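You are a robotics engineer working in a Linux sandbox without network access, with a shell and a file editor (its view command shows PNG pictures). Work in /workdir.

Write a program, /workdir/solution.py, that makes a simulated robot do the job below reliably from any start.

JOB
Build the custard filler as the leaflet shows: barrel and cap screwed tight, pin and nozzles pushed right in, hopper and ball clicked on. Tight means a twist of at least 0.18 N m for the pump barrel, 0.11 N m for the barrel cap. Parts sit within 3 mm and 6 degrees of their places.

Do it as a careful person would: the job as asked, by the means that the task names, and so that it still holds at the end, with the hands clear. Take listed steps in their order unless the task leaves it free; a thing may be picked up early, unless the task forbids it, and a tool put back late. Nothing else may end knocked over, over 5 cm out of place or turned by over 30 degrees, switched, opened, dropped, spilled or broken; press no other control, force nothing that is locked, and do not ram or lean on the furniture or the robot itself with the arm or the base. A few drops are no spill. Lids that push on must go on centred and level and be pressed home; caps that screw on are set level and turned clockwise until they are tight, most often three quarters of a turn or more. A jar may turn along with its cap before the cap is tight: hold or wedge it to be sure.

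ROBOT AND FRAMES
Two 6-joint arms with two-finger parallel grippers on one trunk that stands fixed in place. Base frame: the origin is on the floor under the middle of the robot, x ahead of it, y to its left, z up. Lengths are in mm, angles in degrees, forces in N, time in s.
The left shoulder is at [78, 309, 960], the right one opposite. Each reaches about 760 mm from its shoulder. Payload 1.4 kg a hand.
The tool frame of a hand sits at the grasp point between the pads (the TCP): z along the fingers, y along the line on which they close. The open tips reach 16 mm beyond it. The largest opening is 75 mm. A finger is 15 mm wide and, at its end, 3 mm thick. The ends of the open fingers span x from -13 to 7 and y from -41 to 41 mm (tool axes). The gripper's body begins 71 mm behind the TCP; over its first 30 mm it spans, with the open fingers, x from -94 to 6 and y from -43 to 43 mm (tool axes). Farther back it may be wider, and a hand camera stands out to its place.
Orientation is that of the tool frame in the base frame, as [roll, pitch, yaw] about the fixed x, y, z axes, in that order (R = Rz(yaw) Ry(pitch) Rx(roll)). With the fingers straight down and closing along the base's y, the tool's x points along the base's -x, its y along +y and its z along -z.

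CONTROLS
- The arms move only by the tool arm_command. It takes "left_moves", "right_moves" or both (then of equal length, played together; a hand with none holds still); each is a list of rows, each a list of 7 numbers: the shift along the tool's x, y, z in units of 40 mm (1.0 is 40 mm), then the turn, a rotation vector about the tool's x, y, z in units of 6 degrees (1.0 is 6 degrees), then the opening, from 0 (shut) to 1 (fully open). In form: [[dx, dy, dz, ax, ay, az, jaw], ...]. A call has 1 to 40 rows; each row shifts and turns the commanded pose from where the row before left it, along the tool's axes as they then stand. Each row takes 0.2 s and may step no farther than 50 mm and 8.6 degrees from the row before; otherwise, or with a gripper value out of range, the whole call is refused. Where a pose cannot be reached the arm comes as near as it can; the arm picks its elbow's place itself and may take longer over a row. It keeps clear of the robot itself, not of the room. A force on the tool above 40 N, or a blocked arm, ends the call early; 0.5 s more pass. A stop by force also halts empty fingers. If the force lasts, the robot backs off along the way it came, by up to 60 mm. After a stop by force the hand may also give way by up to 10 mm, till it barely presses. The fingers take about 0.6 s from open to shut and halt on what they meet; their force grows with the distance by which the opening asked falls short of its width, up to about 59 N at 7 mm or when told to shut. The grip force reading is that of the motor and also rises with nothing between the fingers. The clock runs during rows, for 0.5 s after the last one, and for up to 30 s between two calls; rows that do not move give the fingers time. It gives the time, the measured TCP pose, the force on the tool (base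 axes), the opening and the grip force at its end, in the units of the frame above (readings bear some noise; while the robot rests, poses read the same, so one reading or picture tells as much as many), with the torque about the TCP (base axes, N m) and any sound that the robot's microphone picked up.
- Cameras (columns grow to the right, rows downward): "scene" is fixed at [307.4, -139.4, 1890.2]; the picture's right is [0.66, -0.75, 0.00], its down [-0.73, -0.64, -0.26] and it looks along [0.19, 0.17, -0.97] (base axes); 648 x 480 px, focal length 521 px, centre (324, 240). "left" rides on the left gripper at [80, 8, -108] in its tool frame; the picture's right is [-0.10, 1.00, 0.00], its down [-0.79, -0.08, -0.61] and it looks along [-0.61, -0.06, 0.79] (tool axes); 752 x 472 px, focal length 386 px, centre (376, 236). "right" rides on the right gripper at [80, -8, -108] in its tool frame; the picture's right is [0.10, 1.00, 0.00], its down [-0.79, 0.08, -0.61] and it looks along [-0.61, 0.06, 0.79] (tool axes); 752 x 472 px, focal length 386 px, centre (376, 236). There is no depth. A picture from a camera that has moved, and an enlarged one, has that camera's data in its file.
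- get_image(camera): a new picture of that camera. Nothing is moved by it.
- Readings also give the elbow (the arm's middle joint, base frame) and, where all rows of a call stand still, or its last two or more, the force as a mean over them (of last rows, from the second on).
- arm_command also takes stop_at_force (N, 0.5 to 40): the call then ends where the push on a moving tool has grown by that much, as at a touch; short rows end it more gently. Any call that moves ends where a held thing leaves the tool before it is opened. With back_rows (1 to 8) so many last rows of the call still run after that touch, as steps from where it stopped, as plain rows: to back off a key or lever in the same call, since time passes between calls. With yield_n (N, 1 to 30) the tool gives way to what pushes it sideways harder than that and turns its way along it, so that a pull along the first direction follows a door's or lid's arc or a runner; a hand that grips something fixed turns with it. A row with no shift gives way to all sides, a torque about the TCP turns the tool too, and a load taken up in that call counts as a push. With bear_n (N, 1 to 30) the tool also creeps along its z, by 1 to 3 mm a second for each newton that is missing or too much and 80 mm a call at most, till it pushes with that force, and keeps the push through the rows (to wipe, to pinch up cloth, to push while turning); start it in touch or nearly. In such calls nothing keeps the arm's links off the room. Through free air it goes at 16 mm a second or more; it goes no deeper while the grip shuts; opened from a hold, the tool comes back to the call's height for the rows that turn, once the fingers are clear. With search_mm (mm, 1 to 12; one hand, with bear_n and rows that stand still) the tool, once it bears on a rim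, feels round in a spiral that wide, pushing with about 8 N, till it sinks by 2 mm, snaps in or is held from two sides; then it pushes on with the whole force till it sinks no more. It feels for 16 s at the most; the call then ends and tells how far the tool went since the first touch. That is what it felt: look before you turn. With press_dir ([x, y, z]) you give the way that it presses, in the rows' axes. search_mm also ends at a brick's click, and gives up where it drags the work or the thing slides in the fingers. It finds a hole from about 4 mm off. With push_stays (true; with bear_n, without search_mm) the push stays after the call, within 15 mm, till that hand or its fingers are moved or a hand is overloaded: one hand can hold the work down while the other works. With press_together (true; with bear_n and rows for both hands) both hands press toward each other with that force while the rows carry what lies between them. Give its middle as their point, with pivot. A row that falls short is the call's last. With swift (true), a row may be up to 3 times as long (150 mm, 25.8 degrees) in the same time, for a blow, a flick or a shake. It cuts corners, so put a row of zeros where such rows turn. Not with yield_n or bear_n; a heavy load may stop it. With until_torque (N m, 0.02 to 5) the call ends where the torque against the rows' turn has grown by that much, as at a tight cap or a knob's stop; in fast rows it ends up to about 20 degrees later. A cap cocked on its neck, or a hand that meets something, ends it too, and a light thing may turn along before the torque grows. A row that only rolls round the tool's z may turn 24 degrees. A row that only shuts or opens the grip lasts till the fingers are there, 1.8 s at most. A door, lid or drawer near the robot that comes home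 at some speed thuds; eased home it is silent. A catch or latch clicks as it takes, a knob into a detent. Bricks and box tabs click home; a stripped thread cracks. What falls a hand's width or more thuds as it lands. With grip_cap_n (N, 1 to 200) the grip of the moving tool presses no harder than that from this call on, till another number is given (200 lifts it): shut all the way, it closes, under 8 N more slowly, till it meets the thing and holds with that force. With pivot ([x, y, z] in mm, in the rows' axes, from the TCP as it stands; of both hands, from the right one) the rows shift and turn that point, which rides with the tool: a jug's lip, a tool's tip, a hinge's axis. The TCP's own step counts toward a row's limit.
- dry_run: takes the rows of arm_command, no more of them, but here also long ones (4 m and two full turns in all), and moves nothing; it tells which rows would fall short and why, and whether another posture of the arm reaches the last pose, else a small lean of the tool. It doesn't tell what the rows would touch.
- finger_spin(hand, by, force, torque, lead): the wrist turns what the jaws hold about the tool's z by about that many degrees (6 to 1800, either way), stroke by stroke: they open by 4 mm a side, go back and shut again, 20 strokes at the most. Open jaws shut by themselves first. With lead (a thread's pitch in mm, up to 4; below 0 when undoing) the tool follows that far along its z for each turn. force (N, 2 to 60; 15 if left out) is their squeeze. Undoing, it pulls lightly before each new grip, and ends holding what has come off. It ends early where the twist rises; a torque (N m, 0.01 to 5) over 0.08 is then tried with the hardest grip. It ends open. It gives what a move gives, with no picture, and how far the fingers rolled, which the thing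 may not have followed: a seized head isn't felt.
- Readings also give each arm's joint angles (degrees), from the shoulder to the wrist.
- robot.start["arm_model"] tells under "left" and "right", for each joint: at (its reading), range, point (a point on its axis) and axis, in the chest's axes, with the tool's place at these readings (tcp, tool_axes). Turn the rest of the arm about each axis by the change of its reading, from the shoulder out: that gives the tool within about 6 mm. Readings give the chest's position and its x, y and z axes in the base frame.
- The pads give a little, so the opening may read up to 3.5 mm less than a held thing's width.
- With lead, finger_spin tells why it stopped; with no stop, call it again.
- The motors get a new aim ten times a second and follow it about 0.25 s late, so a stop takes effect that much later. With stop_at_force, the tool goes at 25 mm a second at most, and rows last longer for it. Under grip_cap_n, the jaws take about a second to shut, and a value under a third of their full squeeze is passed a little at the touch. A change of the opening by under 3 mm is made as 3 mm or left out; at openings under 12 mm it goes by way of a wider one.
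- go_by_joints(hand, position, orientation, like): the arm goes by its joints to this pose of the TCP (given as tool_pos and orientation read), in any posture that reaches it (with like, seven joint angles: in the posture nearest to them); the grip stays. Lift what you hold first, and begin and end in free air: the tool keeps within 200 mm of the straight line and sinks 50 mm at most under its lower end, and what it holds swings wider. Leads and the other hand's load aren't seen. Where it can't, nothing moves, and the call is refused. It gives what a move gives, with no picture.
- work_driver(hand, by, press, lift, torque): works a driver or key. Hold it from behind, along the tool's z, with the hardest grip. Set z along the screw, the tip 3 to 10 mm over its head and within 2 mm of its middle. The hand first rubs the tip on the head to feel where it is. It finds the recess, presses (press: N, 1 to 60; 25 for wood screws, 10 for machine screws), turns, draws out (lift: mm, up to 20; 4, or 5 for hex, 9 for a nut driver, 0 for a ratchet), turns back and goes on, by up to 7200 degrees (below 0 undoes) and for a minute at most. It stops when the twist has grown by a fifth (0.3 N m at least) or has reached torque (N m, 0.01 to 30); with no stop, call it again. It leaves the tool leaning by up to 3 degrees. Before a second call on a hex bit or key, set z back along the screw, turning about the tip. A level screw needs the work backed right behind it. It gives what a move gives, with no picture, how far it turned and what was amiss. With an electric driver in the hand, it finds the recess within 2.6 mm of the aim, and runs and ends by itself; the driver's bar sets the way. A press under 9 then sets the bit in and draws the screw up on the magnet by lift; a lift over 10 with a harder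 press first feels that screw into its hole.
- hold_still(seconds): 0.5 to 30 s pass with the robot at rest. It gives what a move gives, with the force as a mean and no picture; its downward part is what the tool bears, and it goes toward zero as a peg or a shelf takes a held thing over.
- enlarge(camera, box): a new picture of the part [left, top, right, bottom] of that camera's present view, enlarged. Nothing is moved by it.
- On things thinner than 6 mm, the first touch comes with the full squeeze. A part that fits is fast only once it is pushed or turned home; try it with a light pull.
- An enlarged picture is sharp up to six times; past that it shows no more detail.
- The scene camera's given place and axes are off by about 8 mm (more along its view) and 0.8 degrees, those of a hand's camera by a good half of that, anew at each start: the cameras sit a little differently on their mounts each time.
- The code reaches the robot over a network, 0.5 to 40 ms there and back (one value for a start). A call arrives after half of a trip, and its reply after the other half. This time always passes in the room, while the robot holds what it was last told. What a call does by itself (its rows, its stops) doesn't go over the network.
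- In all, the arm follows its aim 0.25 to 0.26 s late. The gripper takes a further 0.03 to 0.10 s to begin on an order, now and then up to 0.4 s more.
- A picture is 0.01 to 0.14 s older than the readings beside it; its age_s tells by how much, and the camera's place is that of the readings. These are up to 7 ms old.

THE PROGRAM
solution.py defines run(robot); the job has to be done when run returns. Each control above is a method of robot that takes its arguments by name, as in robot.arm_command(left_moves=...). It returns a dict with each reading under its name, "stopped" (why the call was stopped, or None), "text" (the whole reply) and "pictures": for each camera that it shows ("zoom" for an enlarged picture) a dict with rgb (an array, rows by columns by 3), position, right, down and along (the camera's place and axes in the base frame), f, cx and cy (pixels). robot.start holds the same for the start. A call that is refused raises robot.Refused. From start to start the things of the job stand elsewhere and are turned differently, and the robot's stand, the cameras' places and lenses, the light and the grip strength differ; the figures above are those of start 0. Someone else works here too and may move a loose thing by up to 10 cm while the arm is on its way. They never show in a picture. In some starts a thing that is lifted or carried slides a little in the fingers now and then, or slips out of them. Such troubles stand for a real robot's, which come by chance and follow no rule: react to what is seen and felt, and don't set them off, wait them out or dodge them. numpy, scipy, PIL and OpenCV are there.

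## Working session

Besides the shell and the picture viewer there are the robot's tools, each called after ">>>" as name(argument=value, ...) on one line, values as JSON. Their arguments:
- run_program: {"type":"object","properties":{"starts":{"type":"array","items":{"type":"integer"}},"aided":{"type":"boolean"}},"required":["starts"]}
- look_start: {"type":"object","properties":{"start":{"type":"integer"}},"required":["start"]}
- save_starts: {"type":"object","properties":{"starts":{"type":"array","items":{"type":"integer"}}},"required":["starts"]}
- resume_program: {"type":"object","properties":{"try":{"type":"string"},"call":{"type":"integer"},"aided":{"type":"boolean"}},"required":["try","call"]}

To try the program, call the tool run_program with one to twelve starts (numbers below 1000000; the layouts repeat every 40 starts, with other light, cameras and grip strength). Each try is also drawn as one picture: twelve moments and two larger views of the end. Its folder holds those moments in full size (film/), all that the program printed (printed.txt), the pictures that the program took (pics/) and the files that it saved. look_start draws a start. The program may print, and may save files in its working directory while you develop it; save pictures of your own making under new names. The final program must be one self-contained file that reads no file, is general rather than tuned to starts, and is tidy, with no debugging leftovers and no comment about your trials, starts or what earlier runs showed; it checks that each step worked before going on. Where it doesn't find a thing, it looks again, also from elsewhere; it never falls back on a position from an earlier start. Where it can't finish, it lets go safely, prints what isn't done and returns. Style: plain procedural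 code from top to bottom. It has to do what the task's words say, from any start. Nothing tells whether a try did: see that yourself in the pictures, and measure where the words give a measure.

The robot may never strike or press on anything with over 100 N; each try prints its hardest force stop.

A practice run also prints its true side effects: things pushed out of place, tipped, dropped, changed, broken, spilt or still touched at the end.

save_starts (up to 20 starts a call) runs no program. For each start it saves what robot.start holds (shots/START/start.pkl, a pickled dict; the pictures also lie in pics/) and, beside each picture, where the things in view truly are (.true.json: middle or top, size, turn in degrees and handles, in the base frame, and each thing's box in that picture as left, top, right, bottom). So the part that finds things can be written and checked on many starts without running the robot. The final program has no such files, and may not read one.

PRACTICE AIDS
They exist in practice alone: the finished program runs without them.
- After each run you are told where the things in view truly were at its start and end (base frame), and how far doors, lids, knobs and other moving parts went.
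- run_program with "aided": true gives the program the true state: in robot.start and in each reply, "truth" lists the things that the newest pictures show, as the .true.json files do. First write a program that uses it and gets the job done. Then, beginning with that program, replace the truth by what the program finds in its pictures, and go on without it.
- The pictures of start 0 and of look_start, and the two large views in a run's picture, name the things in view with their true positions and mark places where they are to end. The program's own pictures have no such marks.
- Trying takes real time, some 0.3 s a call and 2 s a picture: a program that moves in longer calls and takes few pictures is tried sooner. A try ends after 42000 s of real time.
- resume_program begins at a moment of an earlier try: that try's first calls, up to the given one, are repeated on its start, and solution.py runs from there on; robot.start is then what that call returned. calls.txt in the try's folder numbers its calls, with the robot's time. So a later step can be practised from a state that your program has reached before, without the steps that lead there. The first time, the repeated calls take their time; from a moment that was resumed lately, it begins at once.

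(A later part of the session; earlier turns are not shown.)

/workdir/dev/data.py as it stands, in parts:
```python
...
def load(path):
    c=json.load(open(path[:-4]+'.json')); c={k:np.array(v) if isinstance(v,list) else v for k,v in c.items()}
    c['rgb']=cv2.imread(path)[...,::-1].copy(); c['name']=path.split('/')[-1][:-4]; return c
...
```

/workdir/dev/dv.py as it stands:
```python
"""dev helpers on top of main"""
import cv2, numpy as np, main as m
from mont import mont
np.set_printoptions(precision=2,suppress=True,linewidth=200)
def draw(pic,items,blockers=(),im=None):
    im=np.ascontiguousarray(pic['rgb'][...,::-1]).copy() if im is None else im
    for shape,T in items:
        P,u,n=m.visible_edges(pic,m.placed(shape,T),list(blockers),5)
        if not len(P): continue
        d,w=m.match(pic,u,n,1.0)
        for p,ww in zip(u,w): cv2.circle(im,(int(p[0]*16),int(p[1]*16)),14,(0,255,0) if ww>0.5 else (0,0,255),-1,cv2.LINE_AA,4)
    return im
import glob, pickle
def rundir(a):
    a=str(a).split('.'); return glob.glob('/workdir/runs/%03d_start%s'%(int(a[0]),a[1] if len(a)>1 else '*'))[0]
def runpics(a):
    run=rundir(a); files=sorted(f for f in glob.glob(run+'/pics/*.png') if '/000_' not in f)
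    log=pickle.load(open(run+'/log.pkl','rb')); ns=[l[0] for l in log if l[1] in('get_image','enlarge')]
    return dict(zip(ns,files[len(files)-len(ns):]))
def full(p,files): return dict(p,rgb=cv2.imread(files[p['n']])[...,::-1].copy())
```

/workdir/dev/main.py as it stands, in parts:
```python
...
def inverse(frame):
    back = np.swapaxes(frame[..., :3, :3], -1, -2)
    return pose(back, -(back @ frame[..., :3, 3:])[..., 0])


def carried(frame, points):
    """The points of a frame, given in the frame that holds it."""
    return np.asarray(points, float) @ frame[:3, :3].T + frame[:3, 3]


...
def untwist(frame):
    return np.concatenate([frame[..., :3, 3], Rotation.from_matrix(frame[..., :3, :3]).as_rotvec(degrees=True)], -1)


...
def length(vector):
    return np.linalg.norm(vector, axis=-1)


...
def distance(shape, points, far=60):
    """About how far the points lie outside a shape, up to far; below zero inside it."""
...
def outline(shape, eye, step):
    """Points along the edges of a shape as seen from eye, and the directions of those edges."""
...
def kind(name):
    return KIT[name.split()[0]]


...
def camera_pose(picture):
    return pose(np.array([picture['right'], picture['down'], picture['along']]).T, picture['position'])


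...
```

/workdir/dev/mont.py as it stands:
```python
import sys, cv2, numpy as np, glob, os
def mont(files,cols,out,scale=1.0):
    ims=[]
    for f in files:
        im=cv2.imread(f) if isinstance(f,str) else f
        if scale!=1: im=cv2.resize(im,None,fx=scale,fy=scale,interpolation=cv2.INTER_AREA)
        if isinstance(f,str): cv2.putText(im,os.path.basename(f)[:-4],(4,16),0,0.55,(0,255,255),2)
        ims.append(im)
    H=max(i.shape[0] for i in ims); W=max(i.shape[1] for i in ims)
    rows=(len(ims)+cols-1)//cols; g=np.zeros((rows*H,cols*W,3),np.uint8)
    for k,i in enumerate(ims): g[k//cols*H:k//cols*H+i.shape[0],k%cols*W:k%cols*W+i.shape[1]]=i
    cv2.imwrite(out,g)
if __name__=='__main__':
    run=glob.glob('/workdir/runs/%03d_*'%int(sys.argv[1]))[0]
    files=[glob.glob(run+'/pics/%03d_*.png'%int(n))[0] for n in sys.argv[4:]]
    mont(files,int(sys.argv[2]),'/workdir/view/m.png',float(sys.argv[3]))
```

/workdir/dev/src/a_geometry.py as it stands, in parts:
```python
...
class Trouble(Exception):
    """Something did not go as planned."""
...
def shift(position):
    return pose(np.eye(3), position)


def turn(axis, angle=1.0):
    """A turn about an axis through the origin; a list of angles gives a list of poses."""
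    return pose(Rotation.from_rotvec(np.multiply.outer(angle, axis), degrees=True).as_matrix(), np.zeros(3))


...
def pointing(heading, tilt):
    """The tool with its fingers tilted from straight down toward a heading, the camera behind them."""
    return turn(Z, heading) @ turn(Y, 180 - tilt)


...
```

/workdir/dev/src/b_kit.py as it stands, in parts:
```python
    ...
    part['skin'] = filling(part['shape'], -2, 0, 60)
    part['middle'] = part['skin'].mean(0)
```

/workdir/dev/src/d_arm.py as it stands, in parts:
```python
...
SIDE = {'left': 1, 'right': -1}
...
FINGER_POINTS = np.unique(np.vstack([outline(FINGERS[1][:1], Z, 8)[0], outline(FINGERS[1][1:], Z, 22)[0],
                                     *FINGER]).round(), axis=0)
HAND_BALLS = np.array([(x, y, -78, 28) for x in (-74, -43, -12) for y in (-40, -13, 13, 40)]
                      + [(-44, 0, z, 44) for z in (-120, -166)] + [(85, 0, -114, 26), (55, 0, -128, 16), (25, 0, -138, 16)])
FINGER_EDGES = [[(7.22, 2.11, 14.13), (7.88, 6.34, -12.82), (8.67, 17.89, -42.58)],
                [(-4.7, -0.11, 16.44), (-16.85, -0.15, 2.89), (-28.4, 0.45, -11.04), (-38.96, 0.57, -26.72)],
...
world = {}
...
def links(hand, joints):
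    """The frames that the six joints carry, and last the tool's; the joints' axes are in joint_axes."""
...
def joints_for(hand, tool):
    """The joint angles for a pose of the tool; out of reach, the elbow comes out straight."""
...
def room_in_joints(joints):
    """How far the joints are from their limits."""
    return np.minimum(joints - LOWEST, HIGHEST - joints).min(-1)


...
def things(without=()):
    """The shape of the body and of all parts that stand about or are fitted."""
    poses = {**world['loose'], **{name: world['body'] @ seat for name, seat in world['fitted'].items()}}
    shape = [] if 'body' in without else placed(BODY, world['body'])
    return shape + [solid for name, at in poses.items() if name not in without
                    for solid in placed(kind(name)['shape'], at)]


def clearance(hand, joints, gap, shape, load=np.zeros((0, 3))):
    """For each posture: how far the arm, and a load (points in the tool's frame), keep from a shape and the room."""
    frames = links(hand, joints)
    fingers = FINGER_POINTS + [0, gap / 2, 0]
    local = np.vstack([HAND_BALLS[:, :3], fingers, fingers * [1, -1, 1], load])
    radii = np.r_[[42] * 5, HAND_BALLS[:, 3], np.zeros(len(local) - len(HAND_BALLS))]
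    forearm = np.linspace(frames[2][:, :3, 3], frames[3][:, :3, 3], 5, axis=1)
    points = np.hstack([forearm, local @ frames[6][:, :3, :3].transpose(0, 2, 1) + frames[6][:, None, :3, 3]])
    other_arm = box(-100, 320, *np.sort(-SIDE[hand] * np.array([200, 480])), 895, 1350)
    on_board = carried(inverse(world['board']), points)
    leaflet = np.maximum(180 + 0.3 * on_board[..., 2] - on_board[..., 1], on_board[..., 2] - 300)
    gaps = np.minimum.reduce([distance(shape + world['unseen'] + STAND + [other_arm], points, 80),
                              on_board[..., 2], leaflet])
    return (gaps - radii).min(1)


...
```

```bash
cd /workdir/dev; cat > build.py <<'E'
import glob
s=''.join(open(f).read() for f in sorted(glob.glob('/workdir/dev/src/*.py')))
open('/workdir/dev/main.py','w').write(s)
open('/workdir/dev/final.py','w').write(''.join(l for l in s.splitlines(True) if not l.rstrip().endswith('#dev')).rstrip()+'\n')
E
python3 - <<'E'
from dv import *
import json
L=pickle.load(open('layout.pkl','rb'))
for k,v in L.items(): print(k,m.untwist(v).round(1))
for s in range(20):
    t=json.load(open('/workdir/shots/%d/pics/000_scene.true.json'%s))['things']
    b=[x for x in t if x['name']=='filler body']
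    print(s,b[0]['centre'],b[0]['yaw'],end=' | ') if b else print(s,'-')
E
python3 - <<'E'
import cv2,sys
sys.path.insert(0,'/workdir/dev')
from dv import *
import glob
print(sorted(glob.glob('/workdir/runs/00[3-6]*/pics/*'))[:0], [ (d,len(glob.glob(d+'/pics/*.png'))) for d in sorted(glob.glob('/workdir/runs/*'))])
E
```

```text
ring 1 [-405.4 -130.2    7.     0.     0.     0. ]
ring 2 [-320.3 -130.3    7.     0.     0.     0. ]
cone 1 [-245.3 -130.2    0.     0.     0.     0. ]
cone 2 [-185.4 -130.1    0.     0.     0.     0. ]
barrel [-395.4  -40.2    0.     0.     0.     0. ]
spring [195.1   6.2   0.    0.    0.    0. ]
piston [-215.4  -40.1    0.     0.     0.     0. ]
cap [-305.4  -40.3    0.     0.     0.     0. ]
collar [265.3   5.1   0.    0.    0.    0. ]
handle [317.4  90.5  16.    0.    0.    0. ]
pin [ 350.7 -104.8   20.     0.     0.     0. ]
nozzle 1 [205.4 -77.   20.    0.    0.    0. ]
nozzle 2 [275.6 -76.9  20.    0.    0.    0. ]
ball [340.6   5.5   0.    0.    0.    0. ]
tray [225.5  90.1   0.    0.    0.    0. ]
hopper [-385.6   69.7    0.     0.     0.     0. ]
lid [-235.5   70.     0.     0.     0.     0. ]
0 [510.0, 40.0, 855.0] -91.0 | 1 [514.0, 32.0, 855.0] -91.0 | 2 [512.0, 38.0, 855.0] -92.0 | 3 [507.0, 38.0, 855.0] -91.0 | 4 [392.0, -331.0, 855.0] -137.0 | 5 [513.0, 43.0, 855.0] -92.0 | 6 [493.0, 42.0, 855.0] -89.0 | 7 [512.0, -61.0, 855.0] -90.0 | 8 [510.0, 33.0, 855.0] -90.0 | 9 [500.0, 34.0, 855.0] -89.0 | 10 [461.0, -15.0, 855.0] -91.0 | 11 [514.0, 33.0, 855.0] -89.0 | 12 [464.0, -17.0, 855.0] -91.0 | 13 [504.0, 45.0, 855.0] -89.0 | 14 [514.0, -51.0, 855.0] -89.0 | 15 [496.0, 28.0, 855.0] -91.0 | 16 [510.0, 34.0, 855.0] -91.0 | 17 [376.0, -328.0, 855.0] -135.0 | 18 [504.0, 34.0, 855.0] -89.0 | 19 [459.0, 80.0, 855.0] -89.0 | [] [('/workdir/runs/001_start0',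 15), ('/workdir/runs/003_start0', 7), ('/workdir/runs/004_start0', 75), ('/workdir/runs/005_start0', 39), ('/workdir/runs/006_start0', 103), ('/workdir/runs/007_start0', 5), ('/workdir/runs/008_start0', 20), ('/workdir/runs/009_start0', 19), ('/workdir/runs/009_start4', 28)]
```

```bash
cd /workdir/dev; python3 - <<'E'
s=open('src/d_arm.py').read()
a=s.index('HAND_BALLS =');b=s.index('FINGER_EDGES')
s=s[:a]+'''HAND_BALLS = np.array([(x, y, -83, 14) for x in range(-82, 0, 19) for y in (-31, -10, 10, 31)]
                      + [(-44, 0, -120, 44), (-44, 0, -166, 44), (85, 0, -114, 26), (55, 0, -128, 16), (25, 0, -138, 16)])
'''+s[b:]
s=s.replace('''def clearance(hand, joints, gap, shape, load=np.zeros((0, 3))):
    """For each posture: how far the arm, and a load (points in the tool's frame), keep from a shape and the room."""
    frames = links(hand, joints)
    fingers = FINGER_POINTS + [0, gap / 2, 0]
''','''def clearance(hand, joints, gap, shape, load=np.zeros((0, 3)), tips=True):
    """For each posture: how far the arm, and a load (points in the tool's frame), keep from a shape and the room."""
    frames = links(hand, joints)
    fingers = FINGER_POINTS[tips | (FINGER_POINTS[:, 2] < 0)] + [0, gap / 2, 0]
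''')
open('src/d_arm.py','w').write(s)
E
cat > src/f_planning.py <<'E'
# ---------------------------------------------------------------- choosing grasps

FINGERTIP = np.array([1, 0, 15.0])

# The leaflet's order, and each part's seat in the body's frame.
SEATS = {'ring 1': (INLET, 0, 61.5), 'ring 2': (PUMP, 0, 61.5), 'cone 1': (INLET, 0, 68), 'cone 2': (PUMP, 0, 68),
         'barrel': (PUMP, 0, 69.5), 'spring': (PUMP, 0, 82), 'piston': (PUMP, 0, 112), 'cap': (PUMP, 0, 131),
         'collar': (PUMP, 0, 149), 'handle': (0, 0, 194), 'pin': (0, -15.7, 194), 'ball': (118.3, 0, 202),
         'tray': (60, -92, 11.6), 'nozzle 1': (35, -56, 43.6), 'nozzle 2': (85, -56, 43.6),
         'hopper': (INLET, 0, 69.5), 'lid': (INLET, 0, 170.4)}

# pinches: where the fingertips may take the part. headings: which way they may point in its frame. width: across the
# pinch. squeeze: the grip's force. entry: how far from its seat it comes to the mouth. drop: how far from it it is let go.
HANDLING = {
    'ring': dict(pinches=[(0, 0, 1)], width=47.6, squeeze=6, entry=20.5, drop=4),
    'cone': dict(pinches=[(0, 0, 17)], width=11.2, squeeze=20, entry=14, drop=3),
    'barrel': dict(pinches=[(0, 0, 54)], width=43.6, squeeze=20, entry=12.5, drop=0),
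    'spring': dict(pinches=[(0, 0, 21)], width=31.5, squeeze=10, entry=63, drop=48),
    'piston': dict(pinches=[(0, 0, 56)], width=11.8, squeeze=25, entry=33, drop=2),
    'cap': dict(pinches=[(0, 0, 7.5)], width=55, squeeze=25, entry=54, drop=0),
    'collar': dict(pinches=[(0, 0, 7.5)], width=25.8, squeeze=25, entry=36, drop=3),
    'handle': dict(pinches=[(118.3, 0, 13)], headings=(70, 90, 110, 250, 270, 290), width=7.8, squeeze=60, entry=20, drop=0),
    'pin': dict(pinches=[(0, -8, -4)], width=17.4, squeeze=60, entry=42, drop=0),
    'ball': dict(pinches=[(0, 0, 8.5)], width=32.4, squeeze=40, entry=15, drop=0),
    'tray': dict(pinches=[(x, 0, 9) for x in (-48.3, 48.3)], headings=(90, 270), width=2.2, squeeze=30, entry=5, drop=1),
    'nozzle': dict(pinches=[(0, -8, -4)], width=19.8, squeeze=60, entry=23, drop=0),
    'hopper': dict(pinches=[(x, 0, 90) for x in (-50.7, 50.7)], width=2.7, squeeze=40, entry=12.5, drop=0),
    'lid': dict(pinches=[(0, 0, 19)], width=22.5, squeeze=30, entry=8, drop=1),
}
for key, part in KIT.items():
    part.update({'headings': (90,), **HANDLING[key]}, way=Y if part['axis'] is Y else -Z)


def grasp_at(pinch, heading, tilt):
    return shift(pinch) @ pointing(heading, tilt) @ shift(-FINGERTIP)


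def ease(hand, tools, gap, shape):
    """How well the arm can pass through each row of tool poses: above 0 if it can, and about 1 if with ease."""
    joints = joints_for(hand, tools)
    room = (room_in_joints(joints).min(-1) - 2) / 18
    free, possible = np.full(room.shape, -1.0), room > 0
    if possible.any():
        gaps = clearance(hand, joints[possible].reshape(-1, 6), gap, shape, tips=False)
        free[possible] = (gaps.reshape(possible.sum(), -1).min(1) - 2) / 12
    return np.minimum(room, free).clip(None, 1) + 0.03 * (room + free).clip(None, 5) * (np.minimum(room, free) > 0)


def plan(name, goal):
    """Chooses the hand, the tool's pose in the part's frame, and how the part is turned where it is and at its goal."""
    part, shape, choices = kind(name), things([name]), []
    spins = np.arange(0, 360, 6) if part['axis'] is Z else [0, 180] if name == 'tray' else [0]
    rolls = np.arange(-60, 61, 5) if part['axis'] is Y else np.zeros(len(spins))
    starts = world['loose'][name] @ turn(Z, spins)
    goals = goal @ (turn(Y, rolls) if part['axis'] is Y else turn(Z, spins))
    lifts = shift(np.outer([0, 35], Z))
    approaches = shift(np.outer([part['drop'], part['entry'] + 10], -goal[:3, :3] @ part['way']))
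    for hand, pinch, heading in itertools.product(SIDE, part['pinches'], part['headings']):
        for tilt in range(10, 60, 4):
            grasp = grasp_at(pinch, heading, tilt)
            take = ease(hand, lifts @ (starts @ grasp)[:, None], min(75, part['width'] + 20), shape)
            if take.max() > 0:
                put = ease(hand, approaches @ (goals @ grasp)[:, None], part['width'] + 8, shape) - np.abs(rolls) / 200
                worth = min(take.max(), put.max()) + 0.2 * (take.max() + put.max()) - tilt / 150
                if put.max() > 0:
                    choices.append((worth, hand, grasp, starts[take.argmax()], goals[put.argmax()]))
                    choices[-1] += ((tilt, heading, pinch, round(take.max(), 2), round(put.max(), 2), spins[take.argmax()], (rolls if part['axis'] is Y else spins)[put.argmax()]),)  #dev
    if not choices:
        raise Trouble('no hand reaches both the %s and its place' % name)
    return max(choices, key=lambda choice: choice[0])[1:]


E
sed -i 's/^import cv2$/import itertools\n\nimport cv2/' src/a_geometry.py
python3 build.py
cat > tp.py <<'E'
from dv import *
import sys,time,json
L=pickle.load(open('layout.pkl','rb'))
def setup(s):
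    b=[x for x in json.load(open('/workdir/shots/%d/pics/000_scene.true.json'%s))['things'] if x['name']=='filler body'][0]
    B=m.shift(b['centre'])@m.turn(m.Z,b['yaw'])@m.shift([-2.5,45,-103])
    m.world.update(body=B,board=B,loose={k:B@v for k,v in L.items()},fitted={},unseen=[])
    return B
if __name__=='__main__':
  for s in map(int,sys.argv[1:]):
    B=setup(s); print('start',s)
    for name,seat in m.SEATS.items():
        t=time.time()
        try: r=m.plan(name,B@m.shift(seat)); print(' ',name,r[0],r[-1],'%.1fs'%(time.time()-t))
        except m.Trouble as e: print(' ',e)
        m.world['loose'].pop(name); m.world['fitted'][name]=m.shift(seat)
E
python3 tp.py 0 4 7 19 | sed 's/np.float64//g;s/np.int64//g'
```

```text
start 0
  ring 1 left (38, 90, (0, 0, 1), (1.14), (1.12), (330), (294)) 0.3s
  ring 2 left (34, 90, (0, 0, 1), (1.14), (0.41), (312), (0)) 0.2s
  cone 1 left (18, 90, (0, 0, 17), (1.15), (1.08), (0), (0)) 0.3s
  cone 2 right (42, 90, (0, 0, 17), (1.11), (1.14), (66), (30)) 0.3s
  barrel left (54, 90, (0, 0, 54), (1.15), (1.11), (0), (12)) 0.2s
  spring right (30, 90, (0, 0, 21), (1.15), (1.08), (0), (30)) 0.3s
  piston left (46, 90, (0, 0, 56), (1.15), (1.11), (0), (0)) 0.2s
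  cap left (46, 90, (0, 0, 7.5), (0.84), (0.69), (42), (6)) 0.2s
  collar right (42, 90, (0, 0, 7.5), (1.11), (0.9), (72), (30)) 0.2s
  handle right (34, 110, (118.3, 0, 13), (1.14), (1.13), 0, 0) 0.1s
  pin right (46, 90, (0, -8, -4), (1.09), (0.79), 0, (45)) 0.1s
  ball right (34, 90, (0, 0, 8.5), (1.15), (1.09), (0), (24)) 0.2s
  tray right (30, 270, (-48.3, 0, 9), (1.11), (1.15), 180, 180) 0.1s
  nozzle 1 right (46, 90, (0, -8, -4), (1.11), (1.12), 0, (0)) 0.3s
  nozzle 2 right (46, 90, (0, -8, -4), (1.1), (1.07), 0, (10)) 0.2s
  hopper left (30, 90, (-50.7, 0, 90), (1.13), (1.15), (42), (354)) 0.3s
  lid left (26, 90, (0, 0, 19), (1.14), (1.11), (0), (342)) 0.1s
start 4
  ring 1 right (42, 90, (0, 0, 1), (1.08), (1.05), (66), (0)) 0.1s
  ring 2 right (38, 90, (0, 0, 1), (1.15), (1.11), (66), (90)) 0.2s
  cone 1 right (10, 90, (0, 0, 17), (1.13), (1.1), (72), (36)) 0.4s
  cone 2 right (10, 90, (0, 0, 17), (1.15), (1.03), (84), (0)) 0.4s
  barrel right (50, 90, (0, 0, 54), (1.11), (1.15), (54), (78)) 0.1s
  spring right (10, 90, (0, 0, 21), (1.15), (1.08), (24), (6)) 0.4s
  piston right (14, 90, (0, 0, 56), (1.13), (1.11), (60), (12)) 0.3s
  cap right (30, 90, (0, 0, 7.5), (1.11), (1.11), (54), (36)) 0.2s
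  collar right (10, 90, (0, 0, 7.5), (1.14), (0.82), (354), (30)) 0.4s
  handle right (14, 110, (118.3, 0, 13), (1.15), (1.12), 0, 0) 0.2s
  pin right (14, 90, (0, -8, -4), (0.77), (0.26), 0, (0)) 0.1s
  ball right (14, 90, (0, 0, 8.5), (1.15), (1.08), (36), (18)) 0.3s
  tray right (22, 90, (-48.3, 0, 9), (0.98), (0.74), 0, 0) 0.2s
  no hand reaches both the nozzle 1 and its place
  no hand reaches both the nozzle 2 and its place
  hopper right (58, 90, (-50.7, 0, 90), (1.12), (1.15), (78), (6)) 0.1s
  lid right (30, 90, (0, 0, 19), (1.12), (1.13), (24), (18)) 0.2s
start 7
  ring 1 left (38, 90, (0, 0, 1), (1.13), (1.1), (312), (294)) 0.2s
  ring 2 right (46, 90, (0, 0, 1), (0.82), (1.13), (60), (54)) 0.2s
  cone 1 left (34, 90, (0, 0, 17), (1.15), (1.11), (282), (336)) 0.3s
  cone 2 right (38, 90, (0, 0, 17), (1.15), (1.13), (12), (24)) 0.4s
  barrel left (58, 90, (0, 0, 54), (1.14), (0.86), (330), (0)) 0.2s
  spring right (26, 90, (0, 0, 21), (1.15), (1.1), (0), (42)) 0.2s
  piston right (42, 90, (0, 0, 56), (1.12), (1.15), (42), (0)) 0.2s
  no hand reaches both the cap and its place
  collar right (38, 90, (0, 0, 7.5), (1.15), (0.89), (18), (18)) 0.2s
  handle right (38, 70, (118.3, 0, 13), (1.14), (1.14), 0, 0) 0.1s
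  pin right (46, 90, (0, -8, -4), (1.1), (0.8), 0, (0)) 0.1s
  ball right (30, 90, (0, 0, 8.5), (1.15), (1.09), (0), (12)) 0.2s
  tray right (30, 270, (-48.3, 0, 9), (1.1), (1.14), 180, 180) 0.1s
  nozzle 1 right (42, 90, (0, -8, -4), (1.13), (1.08), 0, (-5)) 0.2s
  nozzle 2 right (46, 90, (0, -8, -4), (1.1), (1.05), 0, (10)) 0.3s
  hopper left (30, 90, (-50.7, 0, 90), (1.15), (1.12), (30), (0)) 0.3s
  lid left (38, 90, (0, 0, 19), (1.15), (1.12), (0), (330)) 0.1s
start 19
  ring 1 left (10, 90, (0, 0, 1), (1.08), (1.01), (126), (0)) 0.3s
  ring 2 left (46, 90, (0, 0, 1), (0.85), (0.68), (318), (42)) 0.3s
  cone 1 left (10, 90, (0, 0, 17), (1.15), (1.09), (36), (0)) 0.4s
  cone 2 left (22, 90, (0, 0, 17), (1.15), (1.01), (48), (0)) 0.3s
  barrel left (42, 90, (0, 0, 54), (1.15), (1.09), (0), (24)) 0.3s
  spring right (30, 90, (0, 0, 21), (1.15), (1.11), (0), (36)) 0.4s
  piston left (30, 90, (0, 0, 56), (1.15), (1.09), (0), (354)) 0.2s
  cap left (42, 90, (0, 0, 7.5), (1.13), (1.06), (60), (18)) 0.2s
  collar right (42, 90, (0, 0, 7.5), (1.12), (0.92), (78), (36)) 0.3s
  handle right (30, 110, (118.3, 0, 13), (1.15), (1.12), 0, 0) 0.1s
  pin right (46, 90, (0, -8, -4), (1.02), (0.79), 0, (45)) 0.1s
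  ball right (30, 90, (0, 0, 8.5), (1.15), (1.08), (0), (30)) 0.2s
  tray right (30, 270, (-48.3, 0, 9), (1.14), (1.15), 180, 180) 0.2s
  nozzle 1 left (46, 90, (0, -8, -4), (1.12), (1.12), 0, (0)) 0.4s
  nozzle 2 right (46, 90, (0, -8, -4), (1.09), (1.07), 0, (10)) 0.2s
  hopper left (18, 90, (-50.7, 0, 90), (1.12), (1.13), (48), (6)) 0.5s
  lid left (22, 90, (0, 0, 19), (1.15), (1.13), (0), (342)) 0.2s
```

```bash
cd /workdir/dev; cat > tq.py <<'E'
from tp import *
B=setup(int(sys.argv[1])); name=sys.argv[2]
for n,seat in m.SEATS.items():
    if n==name: break
    m.world['loose'].pop(n); m.world['fitted'][n]=m.shift(seat)
part=m.kind(name); shape=m.things([name])
for tilt in range(-10,62,8):
    g=m.grasp_at(part['pinches'][0],90,tilt)
    j=m.joints_for('right',m.world['loose'][name]@g)
    print(tilt,'pick',j.round(),m.clearance('right',[j],40,shape,tips=False).round())
    out=[]
    for roll in range(-75,76,15):
        j=m.joints_for('right',B@m.shift(m.SEATS[name])@m.turn(m.Y,roll)@g)
        out.append('%d:%d(J%d)/%d'%(roll,m.room_in_joints(j),np.minimum(j-m.LOWEST,m.HIGHEST-j).argmin()+1,m.clearance('right',[j],28,shape,tips=False)[0]))
    print('    ',' '.join(out))
E
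python3 tq.py 4 "nozzle 1"; python3 tq.py 17 "nozzle 2"; python3 tq.py 17 pin
```

```text
-10 pick [-43.  25. 127.  38.  89.   4.] [-11.]
     -75:-50(J4)/-47 -60:-23(J4)/-32 -45:-3(J4)/-22 -30:12(J4)/-30 -15:26(J4)/-52 0:38(J4)/-35 15:48(J4)/-44 30:54(J3)/-44 45:42(J5)/-20 60:27(J5)/-19 75:13(J5)/-23
-2 pick [-43.  17. 136.  29.  90.   4.] [-21.]
     -75:-45(J4)/-43 -60:-17(J4)/-28 -45:2(J4)/-17 -30:19(J4)/-29 -15:33(J4)/-45 0:46(J4)/-30 15:52(J3)/-38 30:45(J3)/-38 45:41(J3)/-13 60:28(J5)/-12 75:13(J5)/-21
6 pick [-42.  10. 144.  20.  90.   5.] [-33.]
     -75:-34(J4)/-35 -60:-11(J4)/-17 -45:8(J4)/-11 -30:25(J4)/-26 -15:41(J4)/-32 0:53(J3)/-21 15:44(J3)/-23 30:36(J3)/-24 45:31(J3)/-20 60:28(J3)/-10 75:15(J5)/-15
14 pick [-42.   3. 152.  11.  91.   5.] [-48.]
     -75:-27(J4)/-33 -60:-5(J4)/-22 -45:14(J4)/-9 -30:32(J4)/-19 -15:48(J4)/-23 0:46(J3)/-21 15:36(J3)/-16 30:28(J3)/-17 45:22(J3)/-18 60:19(J3)/-7 75:16(J4)/-21
22 pick [-41.  -3. 160.   1.  92.   5.] [-37.]
     -75:-21(J4)/-22 -60:0(J4)/-7 -45:21(J4)/-6 -30:39(J4)/-10 -15:51(J3)/-11 0:39(J3)/-8 15:29(J3)/-7 30:20(J3)/-12 45:14(J3)/-5 60:11(J3)/-5 75:-9(J4)/-46
30 pick [-40.  -8. 168. -10.  93.   6.] [-36.]
     -75:-15(J4)/-16 -60:6(J4)/-1 -45:27(J4)/1 -30:46(J4)/-4 -15:45(J3)/-4 0:33(J3)/-5 15:22(J3)/-7 30:13(J3)/-7 45:6(J3)/-4 60:4(J4)/-12 75:-31(J4)/-64
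38 pick [-39. -11. 177. -23.  95.   6.] [-37.]
     -75:-9(J4)/-5 -60:13(J4)/3 -45:34(J5)/7 -30:41(J5)/9 -15:39(J3)/9 0:27(J3)/3 15:16(J3)/-2 30:7(J3)/-2 45:0(J3)/3 60:-19(J4)/-24 75:-49(J4)/-55
46 pick [-37.  -5. 185. -46.  97.   7.] [-43.]
     -75:-2(J4)/0 -60:21(J4)/3 -45:29(J5)/5 -30:34(J5)/10 -15:33(J3)/15 0:22(J3)/15 15:11(J3)/12 30:2(J3)/12 45:-3(J4)/-5 60:-42(J4)/-37 75:-64(J4)/-48
54 pick [ -35.   95.  193. -161.  100.    7.] [-54.]
     -75:4(J4)/0 -60:19(J5)/0 -45:23(J5)/5 -30:28(J5)/8 -15:28(J3)/13 0:17(J3)/15 15:7(J3)/15 30:0(J3)/8 45:-25(J4)/-12 60:-59(J4)/-50 75:-74(J4)/-50
-10 pick [-59.  25. 127.  38.  92. -14.] [24.]
     -75:-23(J4)/-39 -60:-6(J4)/-35 -45:9(J4)/-55 -30:22(J4)/-46 -15:33(J4)/-40 0:41(J4)/-41 15:47(J4)/-40 30:50(J4)/-10 45:43(J5)/-3 60:31(J5)/-11 75:21(J5)/-1
-2 pick [-60.  18. 135.  29.  91. -15.] [11.]
     -75:-19(J4)/-38 -60:0(J4)/-28 -45:15(J4)/-45 -30:29(J4)/-46 -15:40(J4)/-33 0:50(J4)/-33 15:45(J3)/-42 30:42(J3)/-13 45:42(J3)/-11 60:29(J5)/-26 75:17(J5)/-9
6 pick [-62.  11. 143.  21.  88. -17.] [-2.]
     -75:-14(J4)/-35 -60:4(J4)/-23 -45:21(J4)/-26 -30:36(J4)/-38 -15:48(J4)/-18 0:43(J3)/-20 15:37(J3)/-19 30:33(J3)/-18 45:32(J3)/-18 60:27(J5)/-31 75:14(J5)/-6
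14 pick [-64.   4. 151.  12.  86. -18.] [-13.]
     -75:-9(J4)/-33 -60:10(J4)/-21 -45:28(J4)/-22 -30:43(J4)/-22 -15:44(J3)/-15 0:35(J3)/-16 15:29(J3)/-11 30:24(J3)/-7 45:23(J3)/-21 60:24(J3)/-27 75:12(J5)/-2
22 pick [-66.  -2. 158.   3.  82. -20.] [-22.]
     -75:-4(J4)/-22 -60:16(J4)/-10 -45:35(J4)/-10 -30:48(J3)/-8 -15:37(J3)/-7 0:28(J3)/-5 15:21(J3)/-7 30:16(J3)/-10 45:14(J3)/-23 60:14(J3)/-20 75:13(J5)/0
30 pick [-70.  -6. 166.  -8.  78. -22.] [-19.]
     -75:1(J4)/-16 -60:23(J4)/-4 -45:38(J5)/-2 -30:41(J3)/-5 -15:30(J3)/-5 0:21(J3)/-5 15:13(J3)/-3 30:8(J3)/-12 45:5(J3)/-21 60:5(J3)/-21 75:0(J4)/-34
38 pick [-74.  -8. 173. -20.  73. -23.] [-15.]
     -75:7(J4)/-5 -60:27(J5)/-5 -45:33(J5)/0 -30:35(J3)/5 -15:24(J3)/-2 0:14(J3)/-2 15:6(J3)/-3 30:0(J3)/-10 45:-2(J3)/-25 60:-3(J4)/-23 75:-34(J4)/-64
46 pick [-79.  -4. 180. -37.  66. -25.] [-13.]
     -75:14(J4)/-6 -60:22(J5)/-4 -45:27(J5)/0 -30:28(J3)/9 -15:17(J3)/5 0:8(J3)/1 15:0(J3)/0 30:-6(J3)/-9 45:-12(J4)/-34 60:-43(J4)/-46 75:-61(J4)/-55
54 pick [-85.  20. 187. -73.  59. -26.] [-28.]
     -75:13(J5)/-5 -60:17(J5)/0 -45:22(J5)/1 -30:22(J3)/7 -15:11(J3)/15 0:2(J3)/5 15:-6(J3)/-9 30:-13(J4)/-23 45:-63(J4)/-45 60:-75(J4)/-63 75:-80(J4)/-57
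-10 pick [-75.  25. 127.  37.  95. -30.] [28.]
     -75:-66(J4)/-5 -60:-56(J4)/-3 -45:-47(J4)/-1 -30:-24(J4)/1 -15:-9(J4)/0 0:3(J4)/-1 15:13(J4)/-3 30:21(J4)/-7 45:28(J4)/-4 60:27(J5)/-4 75:13(J5)/-15
-2 pick [-78.  19. 134.  29.  91. -33.] [31.]
     -75:-65(J4)/-4 -60:-54(J4)/-2 -45:-35(J4)/2 -30:-16(J4)/2 -15:-1(J4)/1 0:11(J4)/0 15:22(J4)/0 30:31(J4)/-5 45:40(J4)/-5 60:28(J5)/-4 75:13(J5)/-21
6 pick [-81.  12. 141.  22.  87. -36.] [32.]
     -75:-64(J4)/-1 -60:-52(J4)/3 -45:-25(J4)/4 -30:-8(J4)/4 -15:6(J4)/2 0:19(J4)/2 15:30(J4)/2 30:41(J4)/-3 45:47(J5)/-3 60:31(J5)/-7 75:17(J5)/-31
14 pick [-85.   7. 147.  15.  81. -39.] [21.]
     -75:-63(J4)/3 -60:-36(J4)/6 -45:-17(J4)/6 -30:0(J4)/5 -15:14(J4)/2 0:26(J4)/4 15:38(J4)/4 30:50(J4)/0 45:46(J3)/-1 60:36(J5)/-7 75:23(J5)/-28
22 pick [-89.   3. 153.   8.  75. -42.] [11.]
     -75:-47(J4)/6 -60:-27(J4)/8 -45:-9(J4)/8 -30:7(J4)/6 -15:21(J4)/3 0:34(J4)/6 15:46(J4)/6 30:49(J3)/2 45:39(J3)/0 60:29(J3)/-7 75:18(J3)/-20
30 pick [-94.   0. 159.   0.  68. -45.] [3.]
     -75:-39(J4)/6 -60:-19(J4)/9 -45:-1(J4)/9 -30:14(J4)/7 -15:29(J4)/4 0:42(J4)/8 15:52(J3)/6 30:42(J3)/5 45:31(J3)/4 60:21(J3)/-2 75:12(J3)/-15
38 pick [-101.   -0.  164.   -7.   60.  -49.] [1.]
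     -75:-31(J4)/7 -60:-11(J4)/10 -45:7(J4)/10 -30:23(J4)/7 -15:37(J4)/5 0:49(J4)/9 15:45(J3)/7 30:35(J3)/9 45:25(J3)/8 60:15(J3)/1 75:6(J3)/-3
46 pick [-107.    2.  168.  -16.   50.  -53.] [11.]
     -75:-23(J4)/7 -60:-1(J4)/11 -45:16(J4)/10 -30:32(J4)/8 -15:43(J5)/5 0:48(J3)/10 15:39(J3)/7 30:29(J3)/11 45:19(J3)/12 60:9(J3)/4 75:1(J3)/-3
54 pick [-114.    8.  171.  -25.   41.  -57.] [-3.]
     -75:-13(J4)/8 -60:10(J4)/11 -45:22(J5)/10 -30:29(J5)/8 -15:37(J5)/8 0:41(J3)/10 15:32(J3)/8 30:23(J3)/11 45:14(J3)/13 60:5(J3)/11 75:-2(J3)/7
```

```bash
cd /workdir/dev; python3 - <<'E'
from dv import *
ims=[]
for s in (4,17):
    st=pickle.load(open('/workdir/shots/%d/start.pkl'%s,'rb')); p=st['pictures']['scene']; p=dict(p,pose=m.camera_pose(p),hand=[])
    ims.append(draw(p,[(m.STAND,np.eye(4))]))
files=runpics('9.4'); print(list(files))
mont(ims,2,'/workdir/view/m.png',1.3)
E
```

```text
[3, 4, 8, 12, 17, 21, 25, 29, 33, 37, 41, 45, 49, 51, 53, 55, 57, 59, 61, 63, 65, 67, 69, 71, 73]
```

View /workdir/view/m.png

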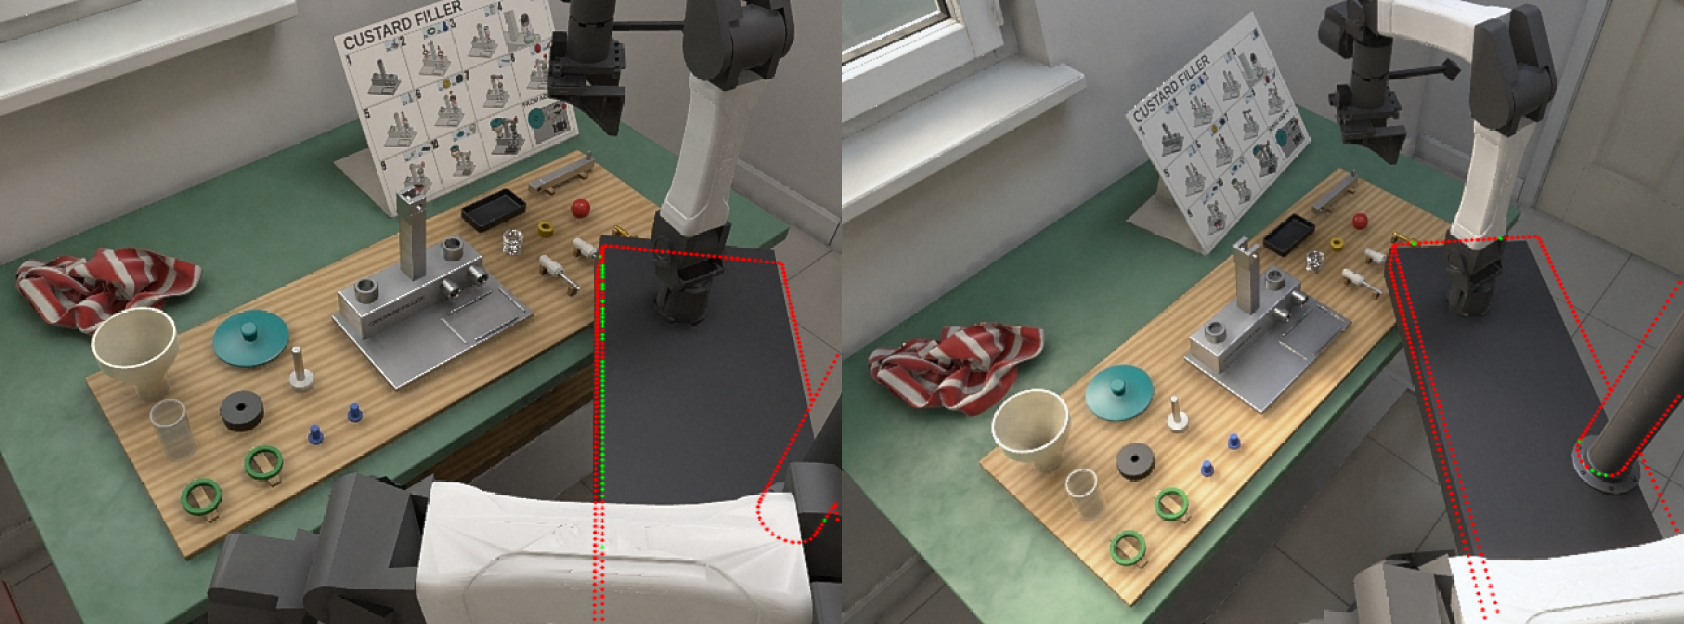

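```bash
cd /workdir/dev; python3 - <<'E'
s=open('src/f_planning.py').read()
a=s.index('for key, part in KIT.items():')
s=s[:a]+'''TILTS = np.arange(-2, 56, 4)
for key, part in KIT.items():
    part.update({'headings': (90,), **HANDLING[key]}, way=Y if part['axis'] is Y else -Z)
    ways = list(itertools.product(part['pinches'], part['headings'], TILTS))
    part['grasps'] = np.array([shift(pinch) @ pointing(heading, tilt) @ shift(-FINGERTIP) for pinch, heading, tilt in ways])
    part['slant'] = np.array([abs(tilt - 20) / 150 for _, _, tilt in ways])
    if part['axis'] is Y:
        part.update(turns=turn(Y, np.arange(-60, 61, 5)), roll=np.abs(np.arange(-60, 61, 5)) / 150)
    else:
        part.update(turns=turn(Z, np.arange(0, 360, 6 if part['axis'] is Z else 180 if key == 'tray' else 360)), roll=0)


def ease(hand, tools, gap, shape):
    """How well the arm can pass through each row of tool poses: above 0 if it can, and about 1 if with ease."""
    joints = joints_for(hand, tools)
    room = (room_in_joints(joints).min(-1) - 2) / 18
    free, possible = np.full(room.shape, -1.0), room > 0
    if possible.any():
        gaps = clearance(hand, joints[possible].reshape(-1, 6), gap, shape, tips=False)
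        free[possible] = (gaps.reshape(possible.sum(), -1).min(1) - 2) / 12
    return np.minimum(room, free).clip(None, 1) + 0.03 * (room + free).clip(None, 5) * (np.minimum(room, free) > 0)


def reach(name, at, seated=False):
    """For each hand and grasp: the ease of holding a part at a pose, and that pose with the part turned for it."""
    part = kind(name)
    steps = np.outer([part['drop'], part['entry'] + 10], -at[:3, :3] @ part['way']) if seated else np.outer([0, 35], Z)
    poses, shape = at @ part['turns'], things([name])
    tools = shift(steps) @ (poses @ part['grasps'][:, None])[:, :, None]
    eases = np.array([ease(hand, tools, min(75, part['width'] + (8 if seated else 18)), shape) for hand in SIDE])
    eases = np.where(eases > 0, eases * (1 - part['roll'] * (1 if seated else 2)), -1)
    return eases.max(-1), poses[eases.argmax(-1)]


def best_grasp(name, source, target):
    """Of two reaches: the least ease, the hand, the tool's pose in the part's frame, and the part's two poses."""
    least = np.minimum(source[0], target[0])
    worth = np.where(least > 0, least + 0.2 * (source[0] + target[0]) - kind(name)['slant'], -9)
    k = np.unravel_index(worth.argmax(), worth.shape)
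    log('  grasp', name, list(SIDE)[k[0]], 'tilt', TILTS[k[1] % len(TILTS)], source[0][k].round(2), target[0][k].round(2)) if least[k] > 0 and VERBOSE else 0  #dev
    return least[k], list(SIDE)[k[0]], kind(name)['grasps'][k[1]], source[1][k], target[1][k]


def plan(name, goal):
    """Chooses how to take a part to its seat or, where no one grasp does that well, to a free place on the way.

    Gives the hand, the grasp, the part's poses at both ends, and whether that end is the seat.
    """
    part, source, target = kind(name), reach(name, world['loose'][name]), reach(name, goal, True)
    least, *direct = best_grasp(name, source, target)
    best = 3 * least, *direct, True
    lowest = outline(part['shape'], Z, 3)[0][:, 2].min()
    for x, y in itertools.product(range(-300, 401, 70), (-130, -50, 30)) if least < 0.25 else ():
        for yaw in (0,) if part['axis'] is Z else (-30, 0, 30):
            place = world['board'] @ shift([x, y, -lowest]) @ turn(Z, yaw)
            if distance(things([name]), carried(place, part['skin'])).min() > 30:
                between = reach(name, place)
                first, *choice = best_grasp(name, source, between)
                second = best_grasp(name, between, target)[0]
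                worth = min(first, second) + 0.2 * second - length(place[:3, 3] - world['loose'][name][:3, 3]) / 2000
                best = max(best, (worth if min(first, second) > 0 else -1, *choice, False), key=lambda result: result[0])
    if best[0] <= 0:
        raise Trouble('the %s is out of reach' % name)
    return best[1:]


VERBOSE = True; log = print  #dev
'''
open('src/f_planning.py','w').write(s)
E
python3 build.py
cat > tp.py <<'E'
from dv import *
import sys,time,json
L=pickle.load(open('layout.pkl','rb'))
def setup(s):
    b=[x for x in json.load(open('/workdir/shots/%d/pics/000_scene.true.json'%s))['things'] if x['name']=='filler body'][0]
    B=m.shift(b['centre'])@m.turn(m.Z,b['yaw'])@m.shift([-2.5,45,-103])
    m.world.update(body=B,board=B,loose={k:B@v for k,v in L.items()},fitted={},unseen=[])
    return B
if __name__=='__main__':
  m.VERBOSE=False
  for s in map(int,sys.argv[1:]):
    B=setup(s); print('\nstart',s)
    for name,seat in m.SEATS.items():
        t=time.time()
        try:
          for k in range(3):
            hand,g,a,b,direct=m.plan(name,B@m.shift(seat))
            tilt=np.degrees(np.arccos(-g[2,2])).round()
            e=[m.ease(hand,(x@g)[None,None],min(75,m.kind(name)['width']+8),m.things([name]))[0] for x in (a,b)]
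            print('%s %s%d %.1f %.1f%s'%(name,hand[0],tilt,*e,'' if direct else ' RELAY %s %.0fs'%(m.untwist(m.inverse(B)@b).round(),time.time()-t)),end=' | ')
            if direct: break
            m.world['loose'][name]=b
        except m.Trouble as e: print(' ',e)
        m.world['loose'].pop(name); m.world['fitted'][name]=m.shift(seat)
E
python3 tp.py 0 4 17 7 14 10
```

```text
start 0
ring 1 l38 1.1 1.1 | ring 2 l34 1.1 0.4 | cone 1 l22 1.1 1.1 | cone 2 r42 1.1 1.1 | barrel l54 1.1 1.1 | spring r30 1.1 -0.3 | piston l46 1.1 1.1 | cap l46 0.8 0.7 | collar r42 1.1 0.9 | handle r34 1.1 1.1 | pin r46 1.1 0.8 | /workdir/dev/main.py:135: RuntimeWarning: divide by zero encountered in scalar divide
  graze = (r0 + (r1 - r0) / (z1 - z0) * (local[2] - z0)) / length(local[:2]) if z1 > z0 + 0.3 else 1
Traceback (most recent call last):
  File "/workdir/dev/tp.py", line 17, in <module>
    hand,g,a,b,direct=m.plan(name,B@m.shift(seat))
                      ~~~~~~^^^^^^^^^^^^^^^^^^^^^^
  File "/workdir/dev/main.py", line 970, in plan
    lowest = outline(part['shape'], Z, 3)[0][:, 2].min()
ValueError: zero-size array to reduction operation minimum which has no identity
```

```bash
cd /workdir/dev; python3 - <<'E'
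s=open('src/f_planning.py').read()
s=s.replace("    lowest = outline(part['shape'], Z, 3)[0][:, 2].min()\n","").replace("shift([x, y, -lowest])","shift([x, y, -part['low']])")
open('src/f_planning.py','w').write(s)
s=open('src/b_kit.py').read()
s=s.replace("    part['middle'] = part['skin'].mean(0)\n","    part['middle'], part['low'] = part['skin'].mean(0), outline(part['shape'], 500 * X, 1)[0][:, 2].min()\n")
open('src/b_kit.py','w').write(s)
E
python3 build.py; python3 tp.py 0 4 17 7 14 10
```

```text
start 0
ring 1 l38 1.1 1.1 | ring 2 l34 1.1 0.4 | cone 1 l22 1.1 1.1 | cone 2 r42 1.1 1.1 | barrel l54 1.1 1.1 | spring r30 1.1 -0.3 | piston l46 1.1 1.1 | cap l46 0.8 0.7 | collar r42 1.1 0.9 | handle r34 1.1 1.1 | pin r46 1.1 0.8 | ball r34 1.1 1.1 | tray r30 1.1 1.1 | nozzle 1 r46 1.1 1.1 | nozzle 2 r46 1.1 1.1 | hopper l30 1.1 1.1 | lid l26 1.1 1.1 | 
start 4
ring 1 r42 1.1 1.0 | ring 2 r38 1.1 1.1 | cone 1 r22 1.1 1.1 | cone 2 r22 1.1 1.0 | barrel r50 1.1 1.1 | spring r22 1.1 -0.3 | piston r22 1.1 1.1 | cap r30 1.1 1.1 | collar r18 1.1 0.9 | handle r22 1.1 1.1 | pin r30 1.1 0.6 | ball r22 1.1 1.1 | tray r22 1.0 0.7 | nozzle 1 r2 0.9 1.1 RELAY [190. -50.  10.   0.   0. -30.] 4s | nozzle 1 r42 1.0 1.1 | nozzle 2 r2 1.1 1.1 RELAY [260. -50.  10.   0.   0.  30.] 5s | nozzle 2 r42 1.0 0.9 | hopper r54 0.9 1.1 | lid r30 1.1 1.1 | 
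start 17
ring 1 r38 1.1 1.1 | ring 2 r38 1.1 1.1 | cone 1 r22 1.1 1.1 | cone 2 r18 1.1 1.0 | barrel r46 1.1 1.1 | spring r22 1.1 -0.3 | piston r22 1.1 1.1 | cap r30 1.1 1.1 | collar r18 1.1 0.9 | handle r22 1.1 1.1 | pin r34 1.0 0.7 | ball r22 1.1 1.1 | tray r22 1.0 0.7 | nozzle 1 r2 1.0 1.1 RELAY [260.  30.  10.   0.   0.  30.] 4s | nozzle 1 r42 1.1 1.1 | nozzle 2 r2 1.1 1.1 RELAY [260. -50.  10.   0.   0.  30.] 5s | nozzle 2 r34 1.1 0.2 | hopper r54 1.1 1.1 | lid r26 1.1 1.1 | 
start 7
ring 1 l38 1.1 1.1 | ring 2 r46 0.8 0.9 | cone 1 l34 1.1 1.1 | cone 2 r38 1.1 1.1 | barrel l54 1.1 0.4 | spring r26 1.1 -0.3 | piston r42 1.1 1.1 | cap l22 1.1 1.1 RELAY [-230.  -50.   -0.    0.    0.    0.] 1s | cap r42 1.1 1.1 | collar r38 1.1 0.9 | handle r38 1.1 1.1 | pin r46 1.1 0.8 | ball r30 1.1 1.1 | tray r30 1.1 1.1 | nozzle 1 r46 1.1 1.1 | nozzle 2 r46 1.1 1.1 | hopper l30 1.1 1.1 | lid l38 1.1 1.1 | 
start 14
ring 1 l38 1.1 1.1 | ring 2 r46 0.8 0.9 | cone 1 l30 1.1 1.1 | cone 2 r42 1.1 1.1 | barrel l54 1.1 0.4 | spring r26 1.1 -0.3 | piston r46 1.1 1.1 | cap l22 1.1 1.1 RELAY [-230. -130.   -0.    0.    0.    0.] 1s | cap r30 1.1 1.1 | collar r38 1.1 0.9 | handle r38 1.1 1.1 | pin r46 1.1 0.8 | ball r30 1.1 1.1 | tray r30 1.1 1.1 | nozzle 1 r46 1.1 1.1 | nozzle 2 r46 1.1 1.1 | hopper l30 1.1 1.1 | lid l34 1.1 1.1 | 
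start 10
ring 1 l34 1.1 1.1 | ring 2 l34 1.1 0.4 | cone 1 l22 1.1 1.1 | cone 2 r38 1.1 1.1 | barrel l54 1.1 1.1 | spring r22 1.1 -0.3 | piston r42 1.1 1.1 | cap l46 0.8 0.6 | collar r22 1.1 0.8 | handle r26 1.1 1.1 | pin r42 1.1 0.8 | ball r26 1.1 1.1 | tray r30 1.1 1.1 | nozzle 1 r42 1.1 1.1 | nozzle 2 r46 1.1 1.1 | hopper l22 1.1 1.1 | lid l26 1.1 1.1 | 
```

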